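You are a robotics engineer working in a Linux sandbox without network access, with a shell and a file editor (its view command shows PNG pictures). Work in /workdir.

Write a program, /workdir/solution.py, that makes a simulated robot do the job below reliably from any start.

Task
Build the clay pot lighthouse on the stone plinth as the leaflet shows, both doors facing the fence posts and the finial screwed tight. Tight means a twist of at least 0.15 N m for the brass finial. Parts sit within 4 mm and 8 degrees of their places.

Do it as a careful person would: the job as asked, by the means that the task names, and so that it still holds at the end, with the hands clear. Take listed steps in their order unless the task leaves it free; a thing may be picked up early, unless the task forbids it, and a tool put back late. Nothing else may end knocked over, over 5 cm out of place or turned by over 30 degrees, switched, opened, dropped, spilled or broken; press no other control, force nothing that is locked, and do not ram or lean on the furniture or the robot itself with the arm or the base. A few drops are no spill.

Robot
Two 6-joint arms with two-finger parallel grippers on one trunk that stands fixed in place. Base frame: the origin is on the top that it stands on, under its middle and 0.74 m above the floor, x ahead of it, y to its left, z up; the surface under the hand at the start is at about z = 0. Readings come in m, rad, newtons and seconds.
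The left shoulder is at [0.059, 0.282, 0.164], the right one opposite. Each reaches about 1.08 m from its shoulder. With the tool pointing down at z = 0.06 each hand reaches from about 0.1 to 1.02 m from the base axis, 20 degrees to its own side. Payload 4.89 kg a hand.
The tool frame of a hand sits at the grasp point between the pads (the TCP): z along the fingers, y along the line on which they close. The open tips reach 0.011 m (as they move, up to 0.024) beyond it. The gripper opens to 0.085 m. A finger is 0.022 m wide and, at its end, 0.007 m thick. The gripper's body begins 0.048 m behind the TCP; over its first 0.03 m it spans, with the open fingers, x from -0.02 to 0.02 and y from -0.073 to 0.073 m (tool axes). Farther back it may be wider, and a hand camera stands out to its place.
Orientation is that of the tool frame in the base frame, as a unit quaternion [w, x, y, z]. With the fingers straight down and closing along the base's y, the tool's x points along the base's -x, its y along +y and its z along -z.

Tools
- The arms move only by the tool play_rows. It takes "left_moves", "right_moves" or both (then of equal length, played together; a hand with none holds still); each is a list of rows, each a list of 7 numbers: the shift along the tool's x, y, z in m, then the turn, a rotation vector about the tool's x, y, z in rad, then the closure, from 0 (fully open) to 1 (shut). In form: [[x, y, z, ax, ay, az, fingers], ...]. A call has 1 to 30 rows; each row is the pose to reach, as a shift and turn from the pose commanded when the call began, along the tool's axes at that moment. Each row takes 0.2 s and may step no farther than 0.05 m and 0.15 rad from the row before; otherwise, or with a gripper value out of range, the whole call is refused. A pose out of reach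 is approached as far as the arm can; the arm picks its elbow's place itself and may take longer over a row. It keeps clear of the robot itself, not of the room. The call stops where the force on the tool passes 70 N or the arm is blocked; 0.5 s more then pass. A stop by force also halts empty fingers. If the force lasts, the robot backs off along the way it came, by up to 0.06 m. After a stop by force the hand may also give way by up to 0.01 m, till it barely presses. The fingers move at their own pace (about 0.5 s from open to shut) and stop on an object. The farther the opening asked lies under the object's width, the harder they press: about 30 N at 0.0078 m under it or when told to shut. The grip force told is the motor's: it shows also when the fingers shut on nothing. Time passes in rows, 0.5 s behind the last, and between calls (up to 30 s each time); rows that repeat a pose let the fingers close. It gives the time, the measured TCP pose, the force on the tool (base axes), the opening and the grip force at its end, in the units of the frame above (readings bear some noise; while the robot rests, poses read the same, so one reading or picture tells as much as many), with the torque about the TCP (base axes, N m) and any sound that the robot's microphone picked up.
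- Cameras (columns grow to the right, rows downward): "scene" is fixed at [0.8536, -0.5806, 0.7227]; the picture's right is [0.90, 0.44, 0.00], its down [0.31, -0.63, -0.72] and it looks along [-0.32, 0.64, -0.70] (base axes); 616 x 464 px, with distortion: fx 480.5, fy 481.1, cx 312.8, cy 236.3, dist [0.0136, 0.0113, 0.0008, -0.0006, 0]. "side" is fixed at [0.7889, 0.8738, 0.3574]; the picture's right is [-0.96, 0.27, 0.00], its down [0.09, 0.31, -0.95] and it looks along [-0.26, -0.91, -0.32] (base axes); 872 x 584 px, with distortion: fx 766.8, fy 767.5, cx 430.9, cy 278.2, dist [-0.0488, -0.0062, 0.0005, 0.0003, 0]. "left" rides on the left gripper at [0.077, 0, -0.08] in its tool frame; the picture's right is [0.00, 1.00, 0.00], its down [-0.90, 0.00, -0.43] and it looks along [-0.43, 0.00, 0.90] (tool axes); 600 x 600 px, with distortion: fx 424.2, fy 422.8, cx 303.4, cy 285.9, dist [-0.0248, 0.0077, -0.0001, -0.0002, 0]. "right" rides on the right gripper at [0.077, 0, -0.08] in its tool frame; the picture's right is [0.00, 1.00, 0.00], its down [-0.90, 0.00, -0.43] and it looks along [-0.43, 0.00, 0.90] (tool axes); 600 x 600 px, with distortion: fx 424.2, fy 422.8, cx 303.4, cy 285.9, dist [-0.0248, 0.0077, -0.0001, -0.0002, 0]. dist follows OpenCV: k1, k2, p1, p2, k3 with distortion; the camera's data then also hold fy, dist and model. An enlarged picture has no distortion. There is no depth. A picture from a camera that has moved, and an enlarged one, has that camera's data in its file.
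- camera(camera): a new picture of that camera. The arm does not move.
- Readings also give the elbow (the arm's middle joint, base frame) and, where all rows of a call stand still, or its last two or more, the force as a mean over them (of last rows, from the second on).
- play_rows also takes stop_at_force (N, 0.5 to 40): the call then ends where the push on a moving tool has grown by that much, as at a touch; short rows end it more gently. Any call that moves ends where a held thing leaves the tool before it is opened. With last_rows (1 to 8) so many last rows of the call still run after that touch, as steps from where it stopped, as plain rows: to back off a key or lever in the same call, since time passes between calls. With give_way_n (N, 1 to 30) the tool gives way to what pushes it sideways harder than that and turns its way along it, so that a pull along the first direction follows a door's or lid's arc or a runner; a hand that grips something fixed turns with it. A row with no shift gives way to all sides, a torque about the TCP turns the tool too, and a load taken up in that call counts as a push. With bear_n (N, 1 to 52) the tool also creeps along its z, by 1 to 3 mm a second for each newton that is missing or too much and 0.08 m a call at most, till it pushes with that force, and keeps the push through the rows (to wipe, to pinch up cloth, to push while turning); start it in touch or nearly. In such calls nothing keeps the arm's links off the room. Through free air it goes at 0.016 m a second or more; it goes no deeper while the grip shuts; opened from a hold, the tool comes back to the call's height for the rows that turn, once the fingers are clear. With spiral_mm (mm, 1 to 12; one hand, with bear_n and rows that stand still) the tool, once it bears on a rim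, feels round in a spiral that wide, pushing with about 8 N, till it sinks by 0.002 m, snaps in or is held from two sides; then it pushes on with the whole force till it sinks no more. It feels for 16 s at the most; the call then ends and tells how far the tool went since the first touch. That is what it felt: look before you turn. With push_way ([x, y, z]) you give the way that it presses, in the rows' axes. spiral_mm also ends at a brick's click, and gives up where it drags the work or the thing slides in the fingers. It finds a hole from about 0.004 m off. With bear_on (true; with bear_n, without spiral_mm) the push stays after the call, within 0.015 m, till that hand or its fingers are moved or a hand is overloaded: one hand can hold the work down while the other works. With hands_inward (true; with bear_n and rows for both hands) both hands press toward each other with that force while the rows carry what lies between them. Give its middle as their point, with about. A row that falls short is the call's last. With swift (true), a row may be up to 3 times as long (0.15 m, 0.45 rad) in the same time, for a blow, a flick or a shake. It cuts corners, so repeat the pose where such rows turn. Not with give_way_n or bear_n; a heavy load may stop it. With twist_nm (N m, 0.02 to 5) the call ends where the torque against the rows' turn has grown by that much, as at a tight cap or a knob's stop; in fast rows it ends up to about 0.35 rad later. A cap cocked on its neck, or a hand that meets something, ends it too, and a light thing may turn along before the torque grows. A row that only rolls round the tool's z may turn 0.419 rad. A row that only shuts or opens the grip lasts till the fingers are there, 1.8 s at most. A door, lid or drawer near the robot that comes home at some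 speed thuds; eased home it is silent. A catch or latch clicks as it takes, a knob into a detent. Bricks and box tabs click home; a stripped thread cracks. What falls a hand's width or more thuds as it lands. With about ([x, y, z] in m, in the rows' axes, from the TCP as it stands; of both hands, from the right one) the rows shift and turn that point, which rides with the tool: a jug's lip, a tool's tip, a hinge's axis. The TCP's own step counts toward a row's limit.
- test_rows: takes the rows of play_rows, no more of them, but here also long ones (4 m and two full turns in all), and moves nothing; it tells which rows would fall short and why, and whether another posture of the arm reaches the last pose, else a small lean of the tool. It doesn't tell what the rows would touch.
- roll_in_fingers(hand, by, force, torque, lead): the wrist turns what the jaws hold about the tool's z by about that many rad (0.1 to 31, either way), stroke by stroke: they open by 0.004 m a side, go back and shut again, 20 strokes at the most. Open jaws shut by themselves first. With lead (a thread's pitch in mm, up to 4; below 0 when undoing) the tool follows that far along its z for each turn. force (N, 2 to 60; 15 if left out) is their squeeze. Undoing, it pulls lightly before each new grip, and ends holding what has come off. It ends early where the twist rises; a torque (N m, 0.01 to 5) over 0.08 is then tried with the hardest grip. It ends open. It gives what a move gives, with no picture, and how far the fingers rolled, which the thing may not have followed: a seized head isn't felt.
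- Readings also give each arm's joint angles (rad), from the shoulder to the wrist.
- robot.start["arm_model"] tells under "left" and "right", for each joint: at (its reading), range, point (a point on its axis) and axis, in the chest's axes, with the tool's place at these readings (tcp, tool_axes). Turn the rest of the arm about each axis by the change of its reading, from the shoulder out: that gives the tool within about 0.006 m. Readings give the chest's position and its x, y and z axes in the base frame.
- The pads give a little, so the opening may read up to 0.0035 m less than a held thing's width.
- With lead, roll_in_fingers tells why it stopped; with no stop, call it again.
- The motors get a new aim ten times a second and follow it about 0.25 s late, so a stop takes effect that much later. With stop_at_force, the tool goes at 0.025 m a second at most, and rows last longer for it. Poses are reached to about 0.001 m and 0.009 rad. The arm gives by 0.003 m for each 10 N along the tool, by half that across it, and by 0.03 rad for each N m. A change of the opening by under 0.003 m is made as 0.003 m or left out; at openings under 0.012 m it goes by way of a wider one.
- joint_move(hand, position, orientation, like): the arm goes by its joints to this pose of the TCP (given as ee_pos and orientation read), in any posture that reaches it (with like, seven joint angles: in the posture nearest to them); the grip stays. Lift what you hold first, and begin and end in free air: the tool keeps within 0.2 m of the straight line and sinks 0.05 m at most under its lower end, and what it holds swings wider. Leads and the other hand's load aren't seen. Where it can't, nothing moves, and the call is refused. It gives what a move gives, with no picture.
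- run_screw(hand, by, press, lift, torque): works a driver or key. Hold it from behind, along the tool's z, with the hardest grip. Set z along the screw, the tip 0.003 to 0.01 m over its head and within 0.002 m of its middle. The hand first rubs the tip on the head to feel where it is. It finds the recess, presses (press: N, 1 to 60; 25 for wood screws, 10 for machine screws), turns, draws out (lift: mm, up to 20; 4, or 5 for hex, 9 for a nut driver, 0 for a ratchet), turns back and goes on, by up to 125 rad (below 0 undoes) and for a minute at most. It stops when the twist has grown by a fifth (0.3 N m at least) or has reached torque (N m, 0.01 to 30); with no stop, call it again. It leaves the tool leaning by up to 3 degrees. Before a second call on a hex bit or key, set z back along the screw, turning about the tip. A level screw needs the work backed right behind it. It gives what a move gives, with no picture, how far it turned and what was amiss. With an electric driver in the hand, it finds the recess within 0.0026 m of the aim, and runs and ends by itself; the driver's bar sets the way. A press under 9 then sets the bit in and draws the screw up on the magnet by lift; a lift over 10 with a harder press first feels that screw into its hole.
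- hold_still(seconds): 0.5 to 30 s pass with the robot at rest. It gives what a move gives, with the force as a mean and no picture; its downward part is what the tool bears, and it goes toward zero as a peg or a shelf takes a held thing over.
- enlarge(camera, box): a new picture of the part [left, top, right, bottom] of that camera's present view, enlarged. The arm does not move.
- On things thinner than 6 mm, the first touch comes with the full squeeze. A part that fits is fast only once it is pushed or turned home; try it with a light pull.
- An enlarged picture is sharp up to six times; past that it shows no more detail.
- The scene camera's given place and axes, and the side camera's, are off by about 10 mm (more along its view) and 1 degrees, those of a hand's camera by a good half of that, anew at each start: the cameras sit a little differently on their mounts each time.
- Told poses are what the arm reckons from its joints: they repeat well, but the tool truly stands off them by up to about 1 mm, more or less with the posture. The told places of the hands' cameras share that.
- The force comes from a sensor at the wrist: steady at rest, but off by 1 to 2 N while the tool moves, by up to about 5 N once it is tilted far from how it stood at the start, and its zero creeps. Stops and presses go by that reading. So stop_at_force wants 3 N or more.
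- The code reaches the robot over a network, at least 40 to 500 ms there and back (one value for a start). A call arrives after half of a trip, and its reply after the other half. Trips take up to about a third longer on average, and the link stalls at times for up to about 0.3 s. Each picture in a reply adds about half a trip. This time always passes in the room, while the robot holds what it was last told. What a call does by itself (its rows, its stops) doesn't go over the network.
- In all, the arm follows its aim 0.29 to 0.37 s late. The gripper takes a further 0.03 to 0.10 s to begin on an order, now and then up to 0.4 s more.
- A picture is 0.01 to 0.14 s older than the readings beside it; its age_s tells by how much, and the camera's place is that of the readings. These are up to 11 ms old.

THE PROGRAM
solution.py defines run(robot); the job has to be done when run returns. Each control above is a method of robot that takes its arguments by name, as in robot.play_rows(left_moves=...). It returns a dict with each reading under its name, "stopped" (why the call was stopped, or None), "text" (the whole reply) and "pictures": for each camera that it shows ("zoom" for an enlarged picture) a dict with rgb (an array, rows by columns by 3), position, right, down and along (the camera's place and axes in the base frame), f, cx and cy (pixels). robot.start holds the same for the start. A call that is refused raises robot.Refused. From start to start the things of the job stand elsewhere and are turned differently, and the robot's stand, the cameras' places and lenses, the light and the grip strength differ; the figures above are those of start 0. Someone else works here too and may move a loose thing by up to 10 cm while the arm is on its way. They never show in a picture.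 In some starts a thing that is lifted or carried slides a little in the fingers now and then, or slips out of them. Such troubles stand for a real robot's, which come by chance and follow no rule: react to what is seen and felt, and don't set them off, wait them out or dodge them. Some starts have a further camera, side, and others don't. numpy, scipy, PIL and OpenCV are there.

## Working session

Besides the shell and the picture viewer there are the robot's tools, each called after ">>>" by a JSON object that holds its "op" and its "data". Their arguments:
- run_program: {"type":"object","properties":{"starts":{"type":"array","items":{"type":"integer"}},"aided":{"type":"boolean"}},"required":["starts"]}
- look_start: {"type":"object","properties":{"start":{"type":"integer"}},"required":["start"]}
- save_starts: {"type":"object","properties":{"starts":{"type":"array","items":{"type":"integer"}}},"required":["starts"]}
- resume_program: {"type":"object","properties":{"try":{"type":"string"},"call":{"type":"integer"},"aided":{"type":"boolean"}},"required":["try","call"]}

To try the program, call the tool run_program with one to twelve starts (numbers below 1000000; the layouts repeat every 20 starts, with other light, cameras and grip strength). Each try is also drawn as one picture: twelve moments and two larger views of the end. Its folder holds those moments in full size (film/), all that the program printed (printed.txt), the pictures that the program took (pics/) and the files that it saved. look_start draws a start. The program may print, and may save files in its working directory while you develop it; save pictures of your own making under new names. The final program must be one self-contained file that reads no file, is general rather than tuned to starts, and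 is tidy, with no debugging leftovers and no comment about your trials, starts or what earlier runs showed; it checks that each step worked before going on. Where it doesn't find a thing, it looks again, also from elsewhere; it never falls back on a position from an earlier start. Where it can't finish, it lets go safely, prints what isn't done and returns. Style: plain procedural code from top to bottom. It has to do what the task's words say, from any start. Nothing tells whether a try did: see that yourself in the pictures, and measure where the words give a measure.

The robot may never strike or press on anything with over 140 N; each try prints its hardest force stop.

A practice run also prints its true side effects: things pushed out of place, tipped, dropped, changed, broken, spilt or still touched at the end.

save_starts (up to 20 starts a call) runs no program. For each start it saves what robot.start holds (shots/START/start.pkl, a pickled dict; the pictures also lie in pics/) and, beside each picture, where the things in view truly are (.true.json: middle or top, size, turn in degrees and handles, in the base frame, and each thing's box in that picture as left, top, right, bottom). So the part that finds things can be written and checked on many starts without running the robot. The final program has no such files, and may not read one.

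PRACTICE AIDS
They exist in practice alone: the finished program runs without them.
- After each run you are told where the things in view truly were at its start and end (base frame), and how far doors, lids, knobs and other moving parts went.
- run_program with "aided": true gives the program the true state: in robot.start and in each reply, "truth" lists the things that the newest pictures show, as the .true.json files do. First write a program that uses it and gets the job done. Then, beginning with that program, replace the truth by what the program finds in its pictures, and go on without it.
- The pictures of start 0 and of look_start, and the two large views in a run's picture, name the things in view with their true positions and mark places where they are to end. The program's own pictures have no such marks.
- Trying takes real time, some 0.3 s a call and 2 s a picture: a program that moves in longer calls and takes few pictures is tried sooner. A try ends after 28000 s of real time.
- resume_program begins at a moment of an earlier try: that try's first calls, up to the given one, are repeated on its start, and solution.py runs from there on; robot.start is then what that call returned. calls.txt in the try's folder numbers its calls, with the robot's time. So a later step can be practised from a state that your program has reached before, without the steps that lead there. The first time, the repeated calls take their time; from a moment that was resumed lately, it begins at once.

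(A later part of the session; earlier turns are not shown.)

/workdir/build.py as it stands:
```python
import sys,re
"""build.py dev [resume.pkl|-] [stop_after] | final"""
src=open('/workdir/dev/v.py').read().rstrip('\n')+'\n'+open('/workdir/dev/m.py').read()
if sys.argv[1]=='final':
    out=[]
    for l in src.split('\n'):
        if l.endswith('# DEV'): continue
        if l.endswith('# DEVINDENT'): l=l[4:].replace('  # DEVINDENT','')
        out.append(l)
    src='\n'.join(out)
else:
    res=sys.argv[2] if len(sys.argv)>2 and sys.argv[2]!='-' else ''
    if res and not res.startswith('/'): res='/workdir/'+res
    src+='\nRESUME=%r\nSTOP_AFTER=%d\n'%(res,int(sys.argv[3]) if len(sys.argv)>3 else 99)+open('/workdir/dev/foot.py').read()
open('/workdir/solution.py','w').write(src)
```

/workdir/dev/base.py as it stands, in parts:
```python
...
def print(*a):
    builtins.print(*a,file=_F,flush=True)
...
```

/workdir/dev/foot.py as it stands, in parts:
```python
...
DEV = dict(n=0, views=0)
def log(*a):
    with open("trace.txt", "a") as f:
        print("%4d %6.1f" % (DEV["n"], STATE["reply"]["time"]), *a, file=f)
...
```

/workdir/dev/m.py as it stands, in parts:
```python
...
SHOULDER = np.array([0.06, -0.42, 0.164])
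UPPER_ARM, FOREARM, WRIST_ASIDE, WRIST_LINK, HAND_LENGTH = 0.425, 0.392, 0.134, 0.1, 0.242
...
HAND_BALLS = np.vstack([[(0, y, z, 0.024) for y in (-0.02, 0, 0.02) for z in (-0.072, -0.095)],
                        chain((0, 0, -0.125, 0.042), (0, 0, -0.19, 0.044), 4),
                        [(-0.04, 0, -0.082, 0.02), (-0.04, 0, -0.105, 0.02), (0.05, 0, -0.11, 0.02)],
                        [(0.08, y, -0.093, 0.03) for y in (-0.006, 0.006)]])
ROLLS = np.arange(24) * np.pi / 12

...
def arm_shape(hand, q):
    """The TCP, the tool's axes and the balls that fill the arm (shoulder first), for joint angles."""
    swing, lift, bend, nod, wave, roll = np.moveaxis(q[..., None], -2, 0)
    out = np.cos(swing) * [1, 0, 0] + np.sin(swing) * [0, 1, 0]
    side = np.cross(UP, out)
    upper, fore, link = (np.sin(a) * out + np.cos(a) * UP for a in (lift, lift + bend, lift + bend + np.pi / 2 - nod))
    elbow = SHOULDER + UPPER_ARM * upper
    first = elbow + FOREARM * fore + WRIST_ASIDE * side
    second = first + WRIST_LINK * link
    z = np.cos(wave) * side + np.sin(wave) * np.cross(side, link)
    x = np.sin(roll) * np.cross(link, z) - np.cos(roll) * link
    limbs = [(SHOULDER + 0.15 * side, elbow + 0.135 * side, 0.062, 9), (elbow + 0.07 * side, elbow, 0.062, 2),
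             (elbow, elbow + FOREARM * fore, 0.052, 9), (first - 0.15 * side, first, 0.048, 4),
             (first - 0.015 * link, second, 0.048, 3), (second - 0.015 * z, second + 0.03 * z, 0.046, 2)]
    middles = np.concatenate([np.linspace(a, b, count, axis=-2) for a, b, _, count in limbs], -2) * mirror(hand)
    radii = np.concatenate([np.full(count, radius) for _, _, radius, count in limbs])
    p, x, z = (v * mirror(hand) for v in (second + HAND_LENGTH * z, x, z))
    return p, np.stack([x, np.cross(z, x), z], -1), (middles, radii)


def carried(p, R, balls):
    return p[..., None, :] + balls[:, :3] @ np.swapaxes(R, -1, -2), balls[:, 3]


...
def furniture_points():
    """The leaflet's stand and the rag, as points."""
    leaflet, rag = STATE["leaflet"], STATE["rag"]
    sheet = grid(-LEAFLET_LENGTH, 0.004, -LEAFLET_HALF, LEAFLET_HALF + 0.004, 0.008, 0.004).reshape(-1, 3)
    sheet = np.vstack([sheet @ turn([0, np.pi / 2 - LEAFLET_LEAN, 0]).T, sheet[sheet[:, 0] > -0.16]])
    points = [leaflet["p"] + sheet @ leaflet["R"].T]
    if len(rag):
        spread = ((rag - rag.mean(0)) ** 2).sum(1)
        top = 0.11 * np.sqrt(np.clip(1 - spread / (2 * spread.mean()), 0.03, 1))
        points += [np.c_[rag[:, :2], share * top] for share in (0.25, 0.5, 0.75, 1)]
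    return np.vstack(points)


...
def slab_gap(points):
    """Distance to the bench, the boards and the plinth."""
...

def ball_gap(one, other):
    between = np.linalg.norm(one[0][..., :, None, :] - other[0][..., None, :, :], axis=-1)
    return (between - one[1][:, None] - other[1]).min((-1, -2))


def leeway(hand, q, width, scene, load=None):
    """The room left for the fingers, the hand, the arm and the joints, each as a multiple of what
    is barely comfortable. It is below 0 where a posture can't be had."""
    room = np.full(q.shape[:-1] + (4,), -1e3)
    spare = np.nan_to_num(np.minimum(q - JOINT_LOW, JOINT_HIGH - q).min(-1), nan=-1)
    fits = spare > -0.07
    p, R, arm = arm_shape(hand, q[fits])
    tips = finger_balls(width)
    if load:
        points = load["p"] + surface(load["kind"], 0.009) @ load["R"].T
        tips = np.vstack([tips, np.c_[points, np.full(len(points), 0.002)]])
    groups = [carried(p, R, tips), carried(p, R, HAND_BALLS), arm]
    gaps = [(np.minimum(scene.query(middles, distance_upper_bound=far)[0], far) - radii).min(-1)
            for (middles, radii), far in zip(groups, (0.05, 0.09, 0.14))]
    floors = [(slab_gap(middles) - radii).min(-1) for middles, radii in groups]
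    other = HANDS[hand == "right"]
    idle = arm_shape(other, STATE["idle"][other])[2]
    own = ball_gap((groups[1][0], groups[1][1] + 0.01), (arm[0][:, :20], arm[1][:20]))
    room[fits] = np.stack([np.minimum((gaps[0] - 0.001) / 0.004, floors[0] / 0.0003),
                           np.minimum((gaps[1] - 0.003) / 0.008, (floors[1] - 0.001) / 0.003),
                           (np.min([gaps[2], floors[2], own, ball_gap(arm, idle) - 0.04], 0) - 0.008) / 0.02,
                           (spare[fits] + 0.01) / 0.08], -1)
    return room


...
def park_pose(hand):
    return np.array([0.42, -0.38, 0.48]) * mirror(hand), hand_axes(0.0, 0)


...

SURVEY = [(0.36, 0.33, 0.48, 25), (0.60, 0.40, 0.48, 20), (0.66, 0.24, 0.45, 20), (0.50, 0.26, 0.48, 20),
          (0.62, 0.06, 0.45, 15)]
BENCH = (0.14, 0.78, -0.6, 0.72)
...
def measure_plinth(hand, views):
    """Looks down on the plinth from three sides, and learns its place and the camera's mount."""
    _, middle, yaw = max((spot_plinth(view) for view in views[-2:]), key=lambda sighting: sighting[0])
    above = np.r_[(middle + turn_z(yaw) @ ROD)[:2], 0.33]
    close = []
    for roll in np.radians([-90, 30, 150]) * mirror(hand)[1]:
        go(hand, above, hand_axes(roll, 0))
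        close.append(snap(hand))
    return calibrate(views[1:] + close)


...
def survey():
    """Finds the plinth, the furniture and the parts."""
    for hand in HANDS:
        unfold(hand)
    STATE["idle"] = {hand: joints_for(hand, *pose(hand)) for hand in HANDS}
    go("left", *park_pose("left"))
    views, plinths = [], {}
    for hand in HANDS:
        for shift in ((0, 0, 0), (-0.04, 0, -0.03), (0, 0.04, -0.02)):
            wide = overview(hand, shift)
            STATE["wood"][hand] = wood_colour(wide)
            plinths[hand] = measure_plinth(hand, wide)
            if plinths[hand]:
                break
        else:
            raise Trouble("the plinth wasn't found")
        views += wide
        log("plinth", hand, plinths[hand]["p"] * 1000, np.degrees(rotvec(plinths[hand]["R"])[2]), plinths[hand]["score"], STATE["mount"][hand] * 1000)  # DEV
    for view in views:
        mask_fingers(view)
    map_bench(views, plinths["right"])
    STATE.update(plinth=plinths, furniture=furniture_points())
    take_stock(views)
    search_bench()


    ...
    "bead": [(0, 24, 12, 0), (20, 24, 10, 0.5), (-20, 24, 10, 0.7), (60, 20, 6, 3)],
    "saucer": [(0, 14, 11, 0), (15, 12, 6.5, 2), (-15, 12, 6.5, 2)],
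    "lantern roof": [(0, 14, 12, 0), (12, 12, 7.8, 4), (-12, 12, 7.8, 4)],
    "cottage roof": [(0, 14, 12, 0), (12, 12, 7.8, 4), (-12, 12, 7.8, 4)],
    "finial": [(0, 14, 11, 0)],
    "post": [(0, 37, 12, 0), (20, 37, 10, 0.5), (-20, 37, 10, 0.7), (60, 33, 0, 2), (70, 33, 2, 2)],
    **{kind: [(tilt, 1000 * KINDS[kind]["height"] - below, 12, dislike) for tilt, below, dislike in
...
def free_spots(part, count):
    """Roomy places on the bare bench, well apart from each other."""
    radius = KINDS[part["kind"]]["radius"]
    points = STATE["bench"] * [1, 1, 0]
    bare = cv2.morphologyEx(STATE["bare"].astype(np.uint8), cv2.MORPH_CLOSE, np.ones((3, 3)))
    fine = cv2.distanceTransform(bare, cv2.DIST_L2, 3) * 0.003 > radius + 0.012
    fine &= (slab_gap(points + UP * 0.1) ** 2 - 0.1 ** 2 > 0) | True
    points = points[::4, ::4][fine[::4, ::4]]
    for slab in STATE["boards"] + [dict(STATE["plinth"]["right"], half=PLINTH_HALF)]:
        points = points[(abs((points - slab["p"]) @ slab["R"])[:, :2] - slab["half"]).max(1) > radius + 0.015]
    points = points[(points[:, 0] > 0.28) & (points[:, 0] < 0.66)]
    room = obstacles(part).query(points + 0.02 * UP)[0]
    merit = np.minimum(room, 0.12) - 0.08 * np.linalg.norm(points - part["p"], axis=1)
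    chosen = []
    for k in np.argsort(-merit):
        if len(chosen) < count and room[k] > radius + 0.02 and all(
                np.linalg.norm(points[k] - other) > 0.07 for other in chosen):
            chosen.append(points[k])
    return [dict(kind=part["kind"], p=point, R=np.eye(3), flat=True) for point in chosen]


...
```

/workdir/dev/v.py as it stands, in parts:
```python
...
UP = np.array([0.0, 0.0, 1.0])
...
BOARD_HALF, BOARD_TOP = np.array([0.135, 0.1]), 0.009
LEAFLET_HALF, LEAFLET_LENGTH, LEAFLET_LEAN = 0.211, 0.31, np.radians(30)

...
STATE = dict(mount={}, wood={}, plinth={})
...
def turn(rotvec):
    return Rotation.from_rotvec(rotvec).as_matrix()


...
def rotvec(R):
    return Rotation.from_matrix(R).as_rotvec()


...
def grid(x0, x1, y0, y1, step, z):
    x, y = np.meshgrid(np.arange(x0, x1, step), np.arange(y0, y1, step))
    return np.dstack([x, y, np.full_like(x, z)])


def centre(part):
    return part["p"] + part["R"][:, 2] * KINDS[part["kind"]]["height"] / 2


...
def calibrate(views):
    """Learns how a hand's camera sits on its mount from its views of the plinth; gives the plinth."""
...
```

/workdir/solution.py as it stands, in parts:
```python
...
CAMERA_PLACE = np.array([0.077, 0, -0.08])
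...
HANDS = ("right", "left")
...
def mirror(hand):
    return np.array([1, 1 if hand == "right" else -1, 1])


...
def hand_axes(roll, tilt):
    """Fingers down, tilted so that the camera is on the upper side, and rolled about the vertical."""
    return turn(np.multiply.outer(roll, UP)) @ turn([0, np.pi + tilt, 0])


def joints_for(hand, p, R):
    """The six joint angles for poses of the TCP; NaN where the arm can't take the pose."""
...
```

View /workdir/pics/t.png

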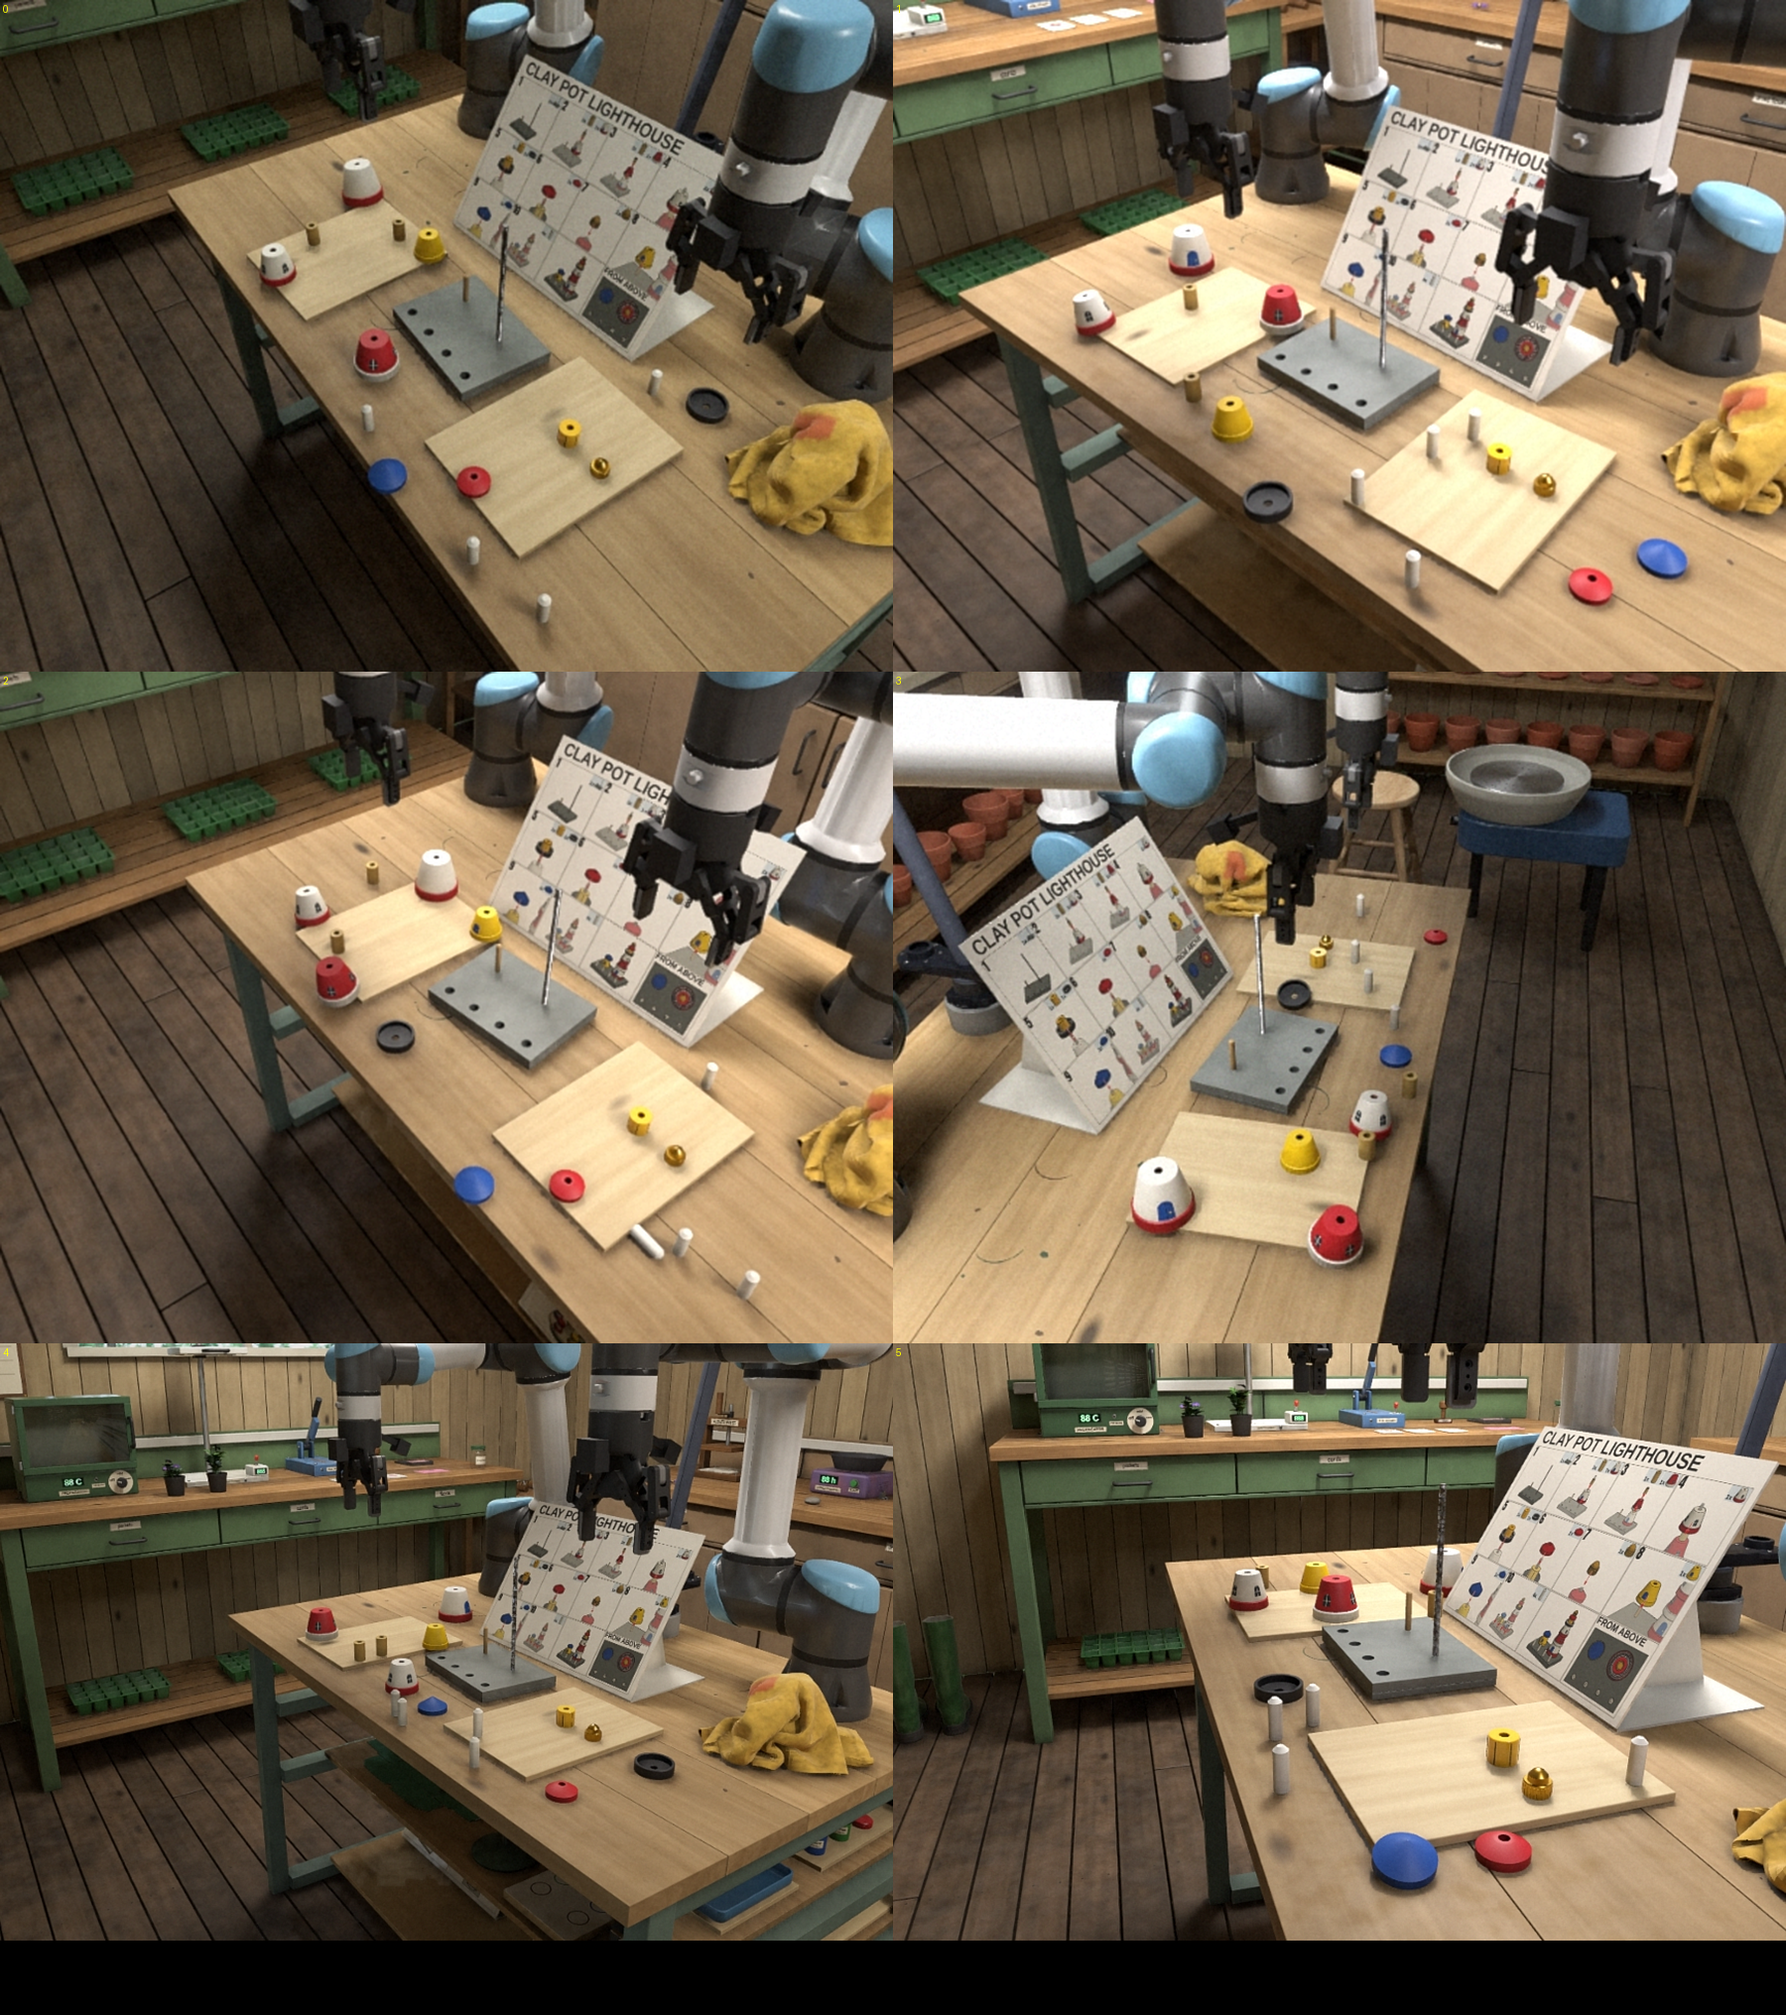

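```bash
cd /workdir; python3 - <<'E'
from solution import *
np.set_printoptions(precision=2)
for x,y,z,t,r in [(0.36,0.28,0.52,33,0),(0.34,0.30,0.50,25,0),(0.52,0.30,0.48,0,0),(0.50,0.30,0.48,0,20),(0.50,0.30,0.48,0,-20),(0.50,0.27,0.48,0,35),(0.54,0.16,0.46,0,0),(0.44,0.24,0.50,18,0),(0.50,0.06,0.47,15,0),(0.46,0.06,0.52,35,0)]:
  o=''
  for h in HANDS:
    R=hand_axes(np.radians(r)*-mirror(h)[1],np.radians(t)); p=np.array([x,-y,z])*mirror(h)+[0,0.04,0]-R@CAMERA_PLACE
    o+='  '+str(joints_for(h,p,R))
  print(x,y,z,t,r,o)
print(joints_for('left',np.array([0.35,0.29,0.49]),hand_axes(0.,0)))
E
```

```text
0.36 0.28 0.52 33 0   [0.1  0.   1.37 0.79 1.52 0.08]  [-0.08 -0.06  1.42  0.79  1.61 -0.06]
0.34 0.3 0.5 25 0   [ 0.06 -0.12  1.51  0.95  1.54  0.06]  [-0.13 -0.17  1.55  0.95  1.63 -0.12]
0.52 0.3 0.48 0 0   [0.05 0.13 1.29 1.43 1.57 0.05]  [-0.1   0.09  1.34  1.43  1.57 -0.1 ]
0.5 0.3 0.48 0 20   [-0.    0.06  1.38  1.43  1.57  0.35]  [-0.16  0.02  1.41  1.43  1.57  0.19]
0.5 0.3 0.48 0 -20   [ 0.1   0.1   1.34  1.43  1.57 -0.25]  [-0.05  0.04  1.39  1.43  1.57 -0.4 ]
0.5 0.27 0.48 0 35   [0.02 0.04 1.39 1.43 1.57 0.63]  [-0.14  0.    1.43  1.44  1.57  0.47]
0.54 0.16 0.46 0 0   [0.28 0.31 1.12 1.43 1.57 0.28]  [0.15 0.22 1.24 1.46 1.57 0.15]
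0.44 0.24 0.5 18 0   [0.17 0.12 1.25 1.07 1.52 0.16]  [0.01 0.06 1.33 1.07 1.57 0.01]
0.5 0.06 0.47 15 0   [0.43 0.47 0.88 1.11 1.46 0.41]  [0.31 0.35 1.05 1.15 1.49 0.3 ]
0.46 0.06 0.52 35 0   [0.43 0.54 0.68 0.65 1.33 0.36]  [0.31 0.41 0.88 0.7  1.39 0.26]
[-0.01 -0.39  1.5   1.11  1.57 -0.01]
```

```bash
cd /workdir; python3 - <<'E'
s=open('dev/m.py').read()
def rep(a,b):
    global s
    assert s.count(a)==1,(s.count(a),a)
    s=s.replace(a,b)
rep('''    limbs = [(SHOULDER + 0.15 * side, elbow + 0.135 * side, 0.062, 9), (elbow + 0.07 * side, elbow, 0.062, 2),
             (elbow, elbow + FOREARM * fore, 0.052, 9), (first - 0.15 * side, first, 0.048, 4),
''','''    limbs = [(SHOULDER + 0.07 * side, SHOULDER + 0.16 * side, 0.06, 4),
             (SHOULDER + 0.138 * side, elbow + 0.138 * side, 0.051, UPPER_BALLS - 4),
             (elbow + 0.14 * side, elbow + 0.02 * side, 0.06, 3),
             (elbow, elbow + FOREARM * fore, 0.048, 9), (first - 0.15 * side, first, 0.048, 4),
''')
rep('''ROLLS = np''','''UPPER_BALLS = 20
ROLLS = np''')
rep('''    room = np.full(q.shape[:-1] + (4,), -1e3)''','''    room = np.full(q.shape[:-1] + (5,), -1e3)''')
rep('''    groups = [carried(p, R, tips), carried(p, R, HAND_BALLS), arm]
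''','''    groups = [carried(p, R, tips), carried(p, R, HAND_BALLS), (arm[0][:, UPPER_BALLS:], arm[1][UPPER_BALLS:])]
''')
rep('''(arm[0][:, :20], arm[1][:20]))''','''(arm[0][:, :32], arm[1][:32]))''')
rep('''                           (spare[fits] + 0.01) / 0.08], -1)
''','''                           (spare[fits] + 0.01) / 0.08,
                           1 / np.interp(leaflet_gap(arm), [-0.06, 0, 0.004, 0.015], [25, 6, 1, 0.01])], -1)
''')
rep('''def ball_gap(''','''def leaflet_gap(arm):
    """The upper arm passes close behind the leaflet, and some places can't be reached without brushing it."""
    if "leaflet" not in STATE:
        return np.ones(arm[0].shape[:-2])
    local = (arm[0] - STATE["leaflet"]["p"]) @ STATE["leaflet"]["R"] @ SHEET
    beyond = local - np.clip(local, [0, -LEAFLET_HALF, 0], [0, LEAFLET_HALF, LEAFLET_LENGTH])
    return (np.linalg.norm(beyond, axis=-1) - arm[1]).min(-1)


def ball_gap(''')
rep('''np.array([0.42, -0.38, 0.48])''','''np.array([0.35, -0.29, 0.49])''')
rep('''SURVEY = [(0.36, 0.33, 0.48, 25), (0.60, 0.40, 0.48, 20), (0.66, 0.24, 0.45, 20), (0.50, 0.26, 0.48, 20),
          (0.62, 0.06, 0.45, 15)]''','''SURVEY = [(0.35, 0.27, 0.52, 33), (0.39, 0.33, 0.47, 12), (0.52, 0.31, 0.47, 0), (0.54, 0.16, 0.45, 0),
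          (0.44, 0.2, 0.5, 18), (0.48, 0.07, 0.49, 20)]''')
rep('''    sheet = grid(-LEAFLET_LENGTH, 0.004, -LEAFLET_HALF, LEAFLET_HALF + 0.004, 0.008, 0.004).reshape(-1, 3)
    sheet = np.vstack([sheet @ turn([0, np.pi / 2 - LEAFLET_LEAN, 0]).T, sheet[sheet[:, 0] > -0.16]])
''','''    sheet = grid(-LEAFLET_LENGTH, 0.004, -LEAFLET_HALF, LEAFLET_HALF + 0.004, 0.008, 0.004).reshape(-1, 3)
    sheet = np.vstack([sheet[:, ::-1] * [1, 1, -1] @ SHEET.T, sheet[sheet[:, 0] > -0.16]])
''')
rep('''    fine &= (slab_gap(points + UP * 0.1) ** 2 - 0.1 ** 2 > 0) | True
''','')
rep('''    "saucer": [(0, 14, 11, 0), (15, 12, 6.5, 2), (-15, 12, 6.5, 2)],
    "lantern roof": [(0, 14, 12, 0), (12, 12, 7.8, 4), (-12, 12, 7.8, 4)],
    "cottage roof": [(0, 14, 12, 0), (12, 12, 7.8, 4), (-12, 12, 7.8, 4)],
''','''    **dict.fromkeys(("saucer", "lantern roof", "cottage roof"), [
        (0, 14, 12, 0), (20, 25.1, 20.6, 1.5), (-20, 25.1, 20.6, 1.5), (35, 18.8, 12.8, 2.5), (-35, 18.8, 12.8, 2.5)]),
''')
rep('''(-20, 37, 10, 0.7), (60, 33, 0, 2)''','''(-20, 37, 10, 0.7), (40, 39, 9, 1), (60, 33, 0, 2)''')
rep('''    STATE.update(plinth=plinths, furniture=furniture_points())
''','''    STATE.update(plinth=plinths, furniture=furniture_points())
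    log("leaflet", STATE["leaflet"]["p"] * 1000, np.degrees(rotvec(STATE["leaflet"]["R"])), STATE["leaflet"]["score"])  # DEV
''')
rep("return calibrate(views[1:] + close)","return calibrate(views[2:] + close)")
open('dev/m.py','w').write(s)
s=open('dev/v.py').read()
rep('''def centre(part):''','''SHEET = turn([0, -LEAFLET_LEAN, 0])


def centre(part):''')
rep("0.211, 0.31, np.radians(30)","0.211, 0.3, np.radians(30)")
open('dev/v.py','w').write(s)
E
python3 build.py dev - 0; python3 dev/t_plan.py 12 15 17 7
```

```text
12: whit 2.8r60 spac 2.8r60 red  2.5r60 spac 2.3r60 smal 1.9r60 sauc 2.8l0 bead 3.1r0 lant 3.6l20 fini 2.3r0 cott 1.7r60 cott 2.1r0 post 1.4r0 post 2.6l20 post 3.0l20 post 4.2l60 25s
15: whit 2.6r60 spac 2.8r60 red  2.2r68 spac 2.5r40 smal 2.0r40 sauc 2.7l0 bead 3.4l0 lant 2.7l0 fini 2.4l0 cott 1.9r40 cott 3.3l0 post 1.8r0 post 2.2r20 post 2.8r20 post 2.7l20 29s
17: whit inf[via 4.1] spac 2.8r60 red  2.4r60 spac 2.5r60 smal 1.9r60 sauc 4.3r20 bead 3.3l0 lant 2.3l0 fini 2.4l0 cott 1.9r60 cott 2.5l0 post 1.9r20 post 2.6r0 post 2.9l20 post 2.6l20 33s
7: whit inf[via 4.2] spac 2.8r60 red  2.4r68 spac 2.5r40 smal 1.9r60 sauc 2.3r0 bead 3.4l0 lant 2.3l0 fini 2.4l0 cott 1.7r60 cott 2.5l0 post 2.4r0 post 2.9l20 post 3.1l20 post inf[via inf] 38s
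```

```bash
cd /workdir; python3 build.py dev; python3 -c "import solution"
```

```text
(no output)
```

>>> {"op": "run_program", "data": {"starts": [0,2,10]}}

```text
start 0: the program ran to its end; ended at 94 s after 45 calls; force stops 0; side effects: none; picture: runs/009_start0/film.png
truly, at the start (base frame, m): stone plinth middle [0.466, 0.029, 0.112], turned 91.0 degrees; white tower pot middle [0.292, -0.249, 0.033], turned -128.0 degrees; cane spacer middle [0.568, -0.346, 0.018], turned -46.0 degrees; red tower pot middle [0.502, -0.145, 0.037], turned 91.0 degrees; cane spacer middle [0.367, -0.107, 0.027], turned -79.0 degrees; small tower pot middle [0.612, -0.227, 0.035], turned 69.0 degrees; gallery saucer middle [0.632, 0.082, 0.007], turned -144.0 degrees; lantern bead middle [0.472, 0.303, 0.022], turned 91.0 degrees; lantern roof middle [0.533, 0.423, 0.008], turned 57.0 degrees; cottage pot middle [0.495, -0.28, 0.03], turned 72.0 degrees; cottage roof middle [0.61, 0.421, 0.017], turned 177.0 degrees; fence post middle [0.382, 0.371, 0.031], turned 17.0 degrees; fence post middle [0.615, 0.167, 0.022], turned 57.0 degrees; fence post middle [0.673, 0.286, 0.022], turned -18.0 degrees; fence post middle [0.658, 0.187, 0.022], turned -132.0 degrees; brass finial middle [0.471, 0.363, 0.021], turned 91.0 degrees
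truly, at the end (base frame, m): stone plinth middle [0.466, 0.029, 0.112], turned 91.0 degrees; white tower pot middle [0.292, -0.249, 0.033], turned -128.0 degrees; cane spacer middle [0.568, -0.346, 0.018], turned -46.0 degrees; red tower pot middle [0.502, -0.145, 0.037], turned 91.0 degrees; cane spacer middle [0.367, -0.107, 0.027], turned -79.0 degrees; small tower pot middle [0.612, -0.227, 0.035], turned 69.0 degrees; gallery saucer middle [0.632, 0.082, 0.007], turned -144.0 degrees; lantern bead middle [0.472, 0.303, 0.022], turned 91.0 degrees; lantern roof middle [0.533, 0.423, 0.008], turned 57.0 degrees; cottage pot middle [0.495, -0.28, 0.03], turned 72.0 degrees; cottage roof middle [0.61, 0.421, 0.017], turned 177.0 degrees; fence post middle [0.382, 0.371, 0.031], turned 17.0 degrees; fence post middle [0.615, 0.167, 0.022], turned 57.0 degrees; fence post middle [0.673, 0.286, 0.022], turned -18.0 degrees; fence post middle [0.658, 0.187, 0.022], turned -132.0 degrees; brass finial middle [0.471, 0.363, 0.021], turned 91.0 degrees
Trouble: play_rows was refused: row 1 steps farther than a row can; nothing moved
Traceback (most recent call last):
  File "solution.py", line 1374, in run
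    fit_next(step)
    ~~~~~~~~^^^^^^
  File "solution.py", line 1332, in fit_next
    learn_door(parts[0], [])
    ~~~~~~~~~~^^^^^^^^^^^^^^
  File "solution.py", line 971, in learn_door
    views = views + [look_at(centre(pot), pot["R"] @ turn_z(bearing)[:, 0] + UP)]
                     ~~~~~~~^^^^^^^^^^^^^^^^^^^^^^^^^^^^^^^^^^^^^^^^^^^^^^^^^^^^
  File "solution.py", line 960, in look_at
    go(hand, p, R)
    ~~^^^^^^^^^^^^
  File "solution.py", line 886, in go
    if rows and not play(hand, *arm_shape(hand, np.vstack(rows))[:2]):
                    ~~~~^^^^^^^^^^^^^^^^^^^^^^^^^^^^^^^^^^^^^^^^^^^^^
  File "solution.py", line 819, in play
    stopped = call("play_rows", **{f"{hand}_moves": rows}, **options)["stopped"]
              ~~~~^^^^^^^^^^^^^^^^^^^^^^^^^^^^^^^^^^^^^^^^^^^^^^^^^^^
  File "solution.py", line 791, in call
    raise Trouble(f"{name} was refused: {refusal}") from None
<run_path>.Trouble: play_rows was refused: row 1 steps farther than a row can; nothing moved

During handling of the above exception, another exception occurred:

Traceback (most recent call last):
  File "solution.py", line 1424, in run
    _run(robot)
    ~~~~^^^^^^^
  File "solution.py", line 1381, in run
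    recover()
    ~~~~~~~^^
  File "solution.py", line 1359, in recover
    search_near(STATE["last"])
                ~~~~~^^^^^^^^
KeyError: 'last'

start 2: the program ran to its end; ended at 277 s after 148 calls; force stops 0; side effects: lh small is still touched; picture: runs/009_start2/film.png
truly, at the start (base frame, m): stone plinth middle [0.446, 0.014, 0.112], turned 86.0 degrees; white tower pot middle [0.296, -0.309, 0.033], turned -159.0 degrees; cane spacer middle [0.56, -0.17, 0.027], turned 164.0 degrees; red tower pot middle [0.607, -0.333, 0.037], turned -85.0 degrees; cane spacer middle [0.608, -0.168, 0.027], turned -177.0 degrees; small tower pot middle [0.606, -0.02, 0.026], turned 47.0 degrees; gallery saucer middle [0.466, 0.421, 0.007], turned -39.0 degrees; lantern bead middle [0.48, 0.255, 0.022], turned 90.0 degrees; lantern roof middle [0.616, 0.4, 0.008], turned -92.0 degrees; cottage pot middle [0.449, -0.155, 0.03], turned -117.0 degrees; cottage roof middle [0.609, 0.081, 0.012], turned 40.0 degrees; fence post middle [0.67, 0.068, 0.022], turned -136.0 degrees; fence post middle [0.665, 0.274, 0.022], turned 112.0 degrees; fence post middle [0.678, 0.103, 0.022], turned 161.0 degrees; fence post middle [0.616, 0.215, 0.031], turned -112.0 degrees; brass finial middle [0.48, 0.315, 0.021], turned 90.0 degrees
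truly, at the end (base frame, m): stone plinth middle [0.446, 0.014, 0.112], turned 86.0 degrees; white tower pot middle [0.424, 0.056, 0.055], turned 85.0 degrees; cane spacer middle [0.424, 0.055, 0.147], turned 175.0 degrees; red tower pot middle [0.424, 0.056, 0.101], turned -74.0 degrees; cane spacer middle [0.425, 0.056, 0.106], turned -166.0 degrees; small tower pot middle [0.425, 0.056, 0.144], turned 74.0 degrees; gallery saucer middle [0.466, 0.421, 0.007], turned -39.0 degrees; lantern bead middle [0.48, 0.255, 0.022], turned 90.0 degrees; lantern roof middle [0.616, 0.4, 0.008], turned -92.0 degrees; cottage pot middle [0.449, -0.155, 0.03], turned -117.0 degrees; cottage roof middle [0.609, 0.081, 0.012], turned 40.0 degrees; fence post middle [0.67, 0.068, 0.022], turned -136.0 degrees; fence post middle [0.665, 0.274, 0.022], turned 112.0 degrees; fence post middle [0.678, 0.103, 0.022], turned 161.0 degrees; fence post middle [0.616, 0.215, 0.031], turned -112.0 degrees; brass finial middle [0.48, 0.315, 0.021], turned 90.0 degrees
Trouble: the small pot sticks
Not done: small pot, saucer, bead, lantern roof, finial, cottage pot, cottage roof, post, post, post, post - still holding

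start 10: the program ran to its end; ended at 291 s after 131 calls; force stops 0; side effects: lh middle is still touched; picture: runs/009_start10/film.png
truly, at the start (base frame, m): stone plinth middle [0.404, 0.084, 0.112], turned 97.0 degrees; white tower pot middle [0.357, -0.244, 0.042], turned -144.0 degrees; cane spacer middle [0.576, -0.023, 0.018], turned -80.0 degrees; red tower pot middle [0.565, 0.135, 0.028], turned -41.0 degrees; cane spacer middle [0.624, 0.01, 0.018], turned 116.0 degrees; small tower pot middle [0.477, -0.143, 0.035], turned -50.0 degrees; gallery saucer middle [0.502, 0.375, 0.016], turned 168.0 degrees; lantern bead middle [0.441, 0.34, 0.022], turned 85.0 degrees; lantern roof middle [0.277, 0.395, 0.008], turned -88.0 degrees; cottage pot middle [0.566, -0.327, 0.021], turned 122.0 degrees; cottage roof middle [0.57, 0.238, 0.021], turned 46.0 degrees; fence post middle [0.565, 0.473, 0.022], turned 75.0 degrees; fence post middle [0.629, 0.36, 0.022], turned 154.0 degrees; fence post middle [0.566, 0.328, 0.031], turned 105.0 degrees; fence post middle [0.481, 0.494, 0.022], turned -22.0 degrees; brass finial middle [0.447, 0.4, 0.021], turned 85.0 degrees
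truly, at the end (base frame, m): stone plinth middle [0.404, 0.084, 0.112], turned 97.0 degrees; white tower pot middle [0.375, 0.121, 0.055], turned 97.0 degrees; cane spacer middle [0.375, 0.121, 0.106], turned -72.0 degrees; red tower pot middle [0.375, 0.121, 0.102], turned -4.0 degrees; cane spacer middle [0.594, 0.084, 0.018], turned 113.0 degrees; small tower pot middle [0.477, -0.143, 0.035], turned -50.0 degrees; gallery saucer middle [0.502, 0.375, 0.016], turned 168.0 degrees; lantern bead middle [0.441, 0.34, 0.022], turned 85.0 degrees; lantern roof middle [0.277, 0.395, 0.008], turned -88.0 degrees; cottage pot middle [0.566, -0.327, 0.021], turned 122.0 degrees; cottage roof middle [0.57, 0.238, 0.021], turned 46.0 degrees; fence post middle [0.565, 0.473, 0.022], turned 75.0 degrees; fence post middle [0.629, 0.36, 0.022], turned 154.0 degrees; fence post middle [0.566, 0.328, 0.031], turned 105.0 degrees; fence post middle [0.481, 0.494, 0.022], turned -22.0 degrees; brass finial middle [0.447, 0.4, 0.021], turned 85.0 degrees
Trouble: the spacer isn't where it was
Trouble: the red pot sticks
Not done: red pot, spacer, small pot, saucer, bead, lantern roof, finial, cottage pot, cottage roof, post, post, post, post - still holding
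```

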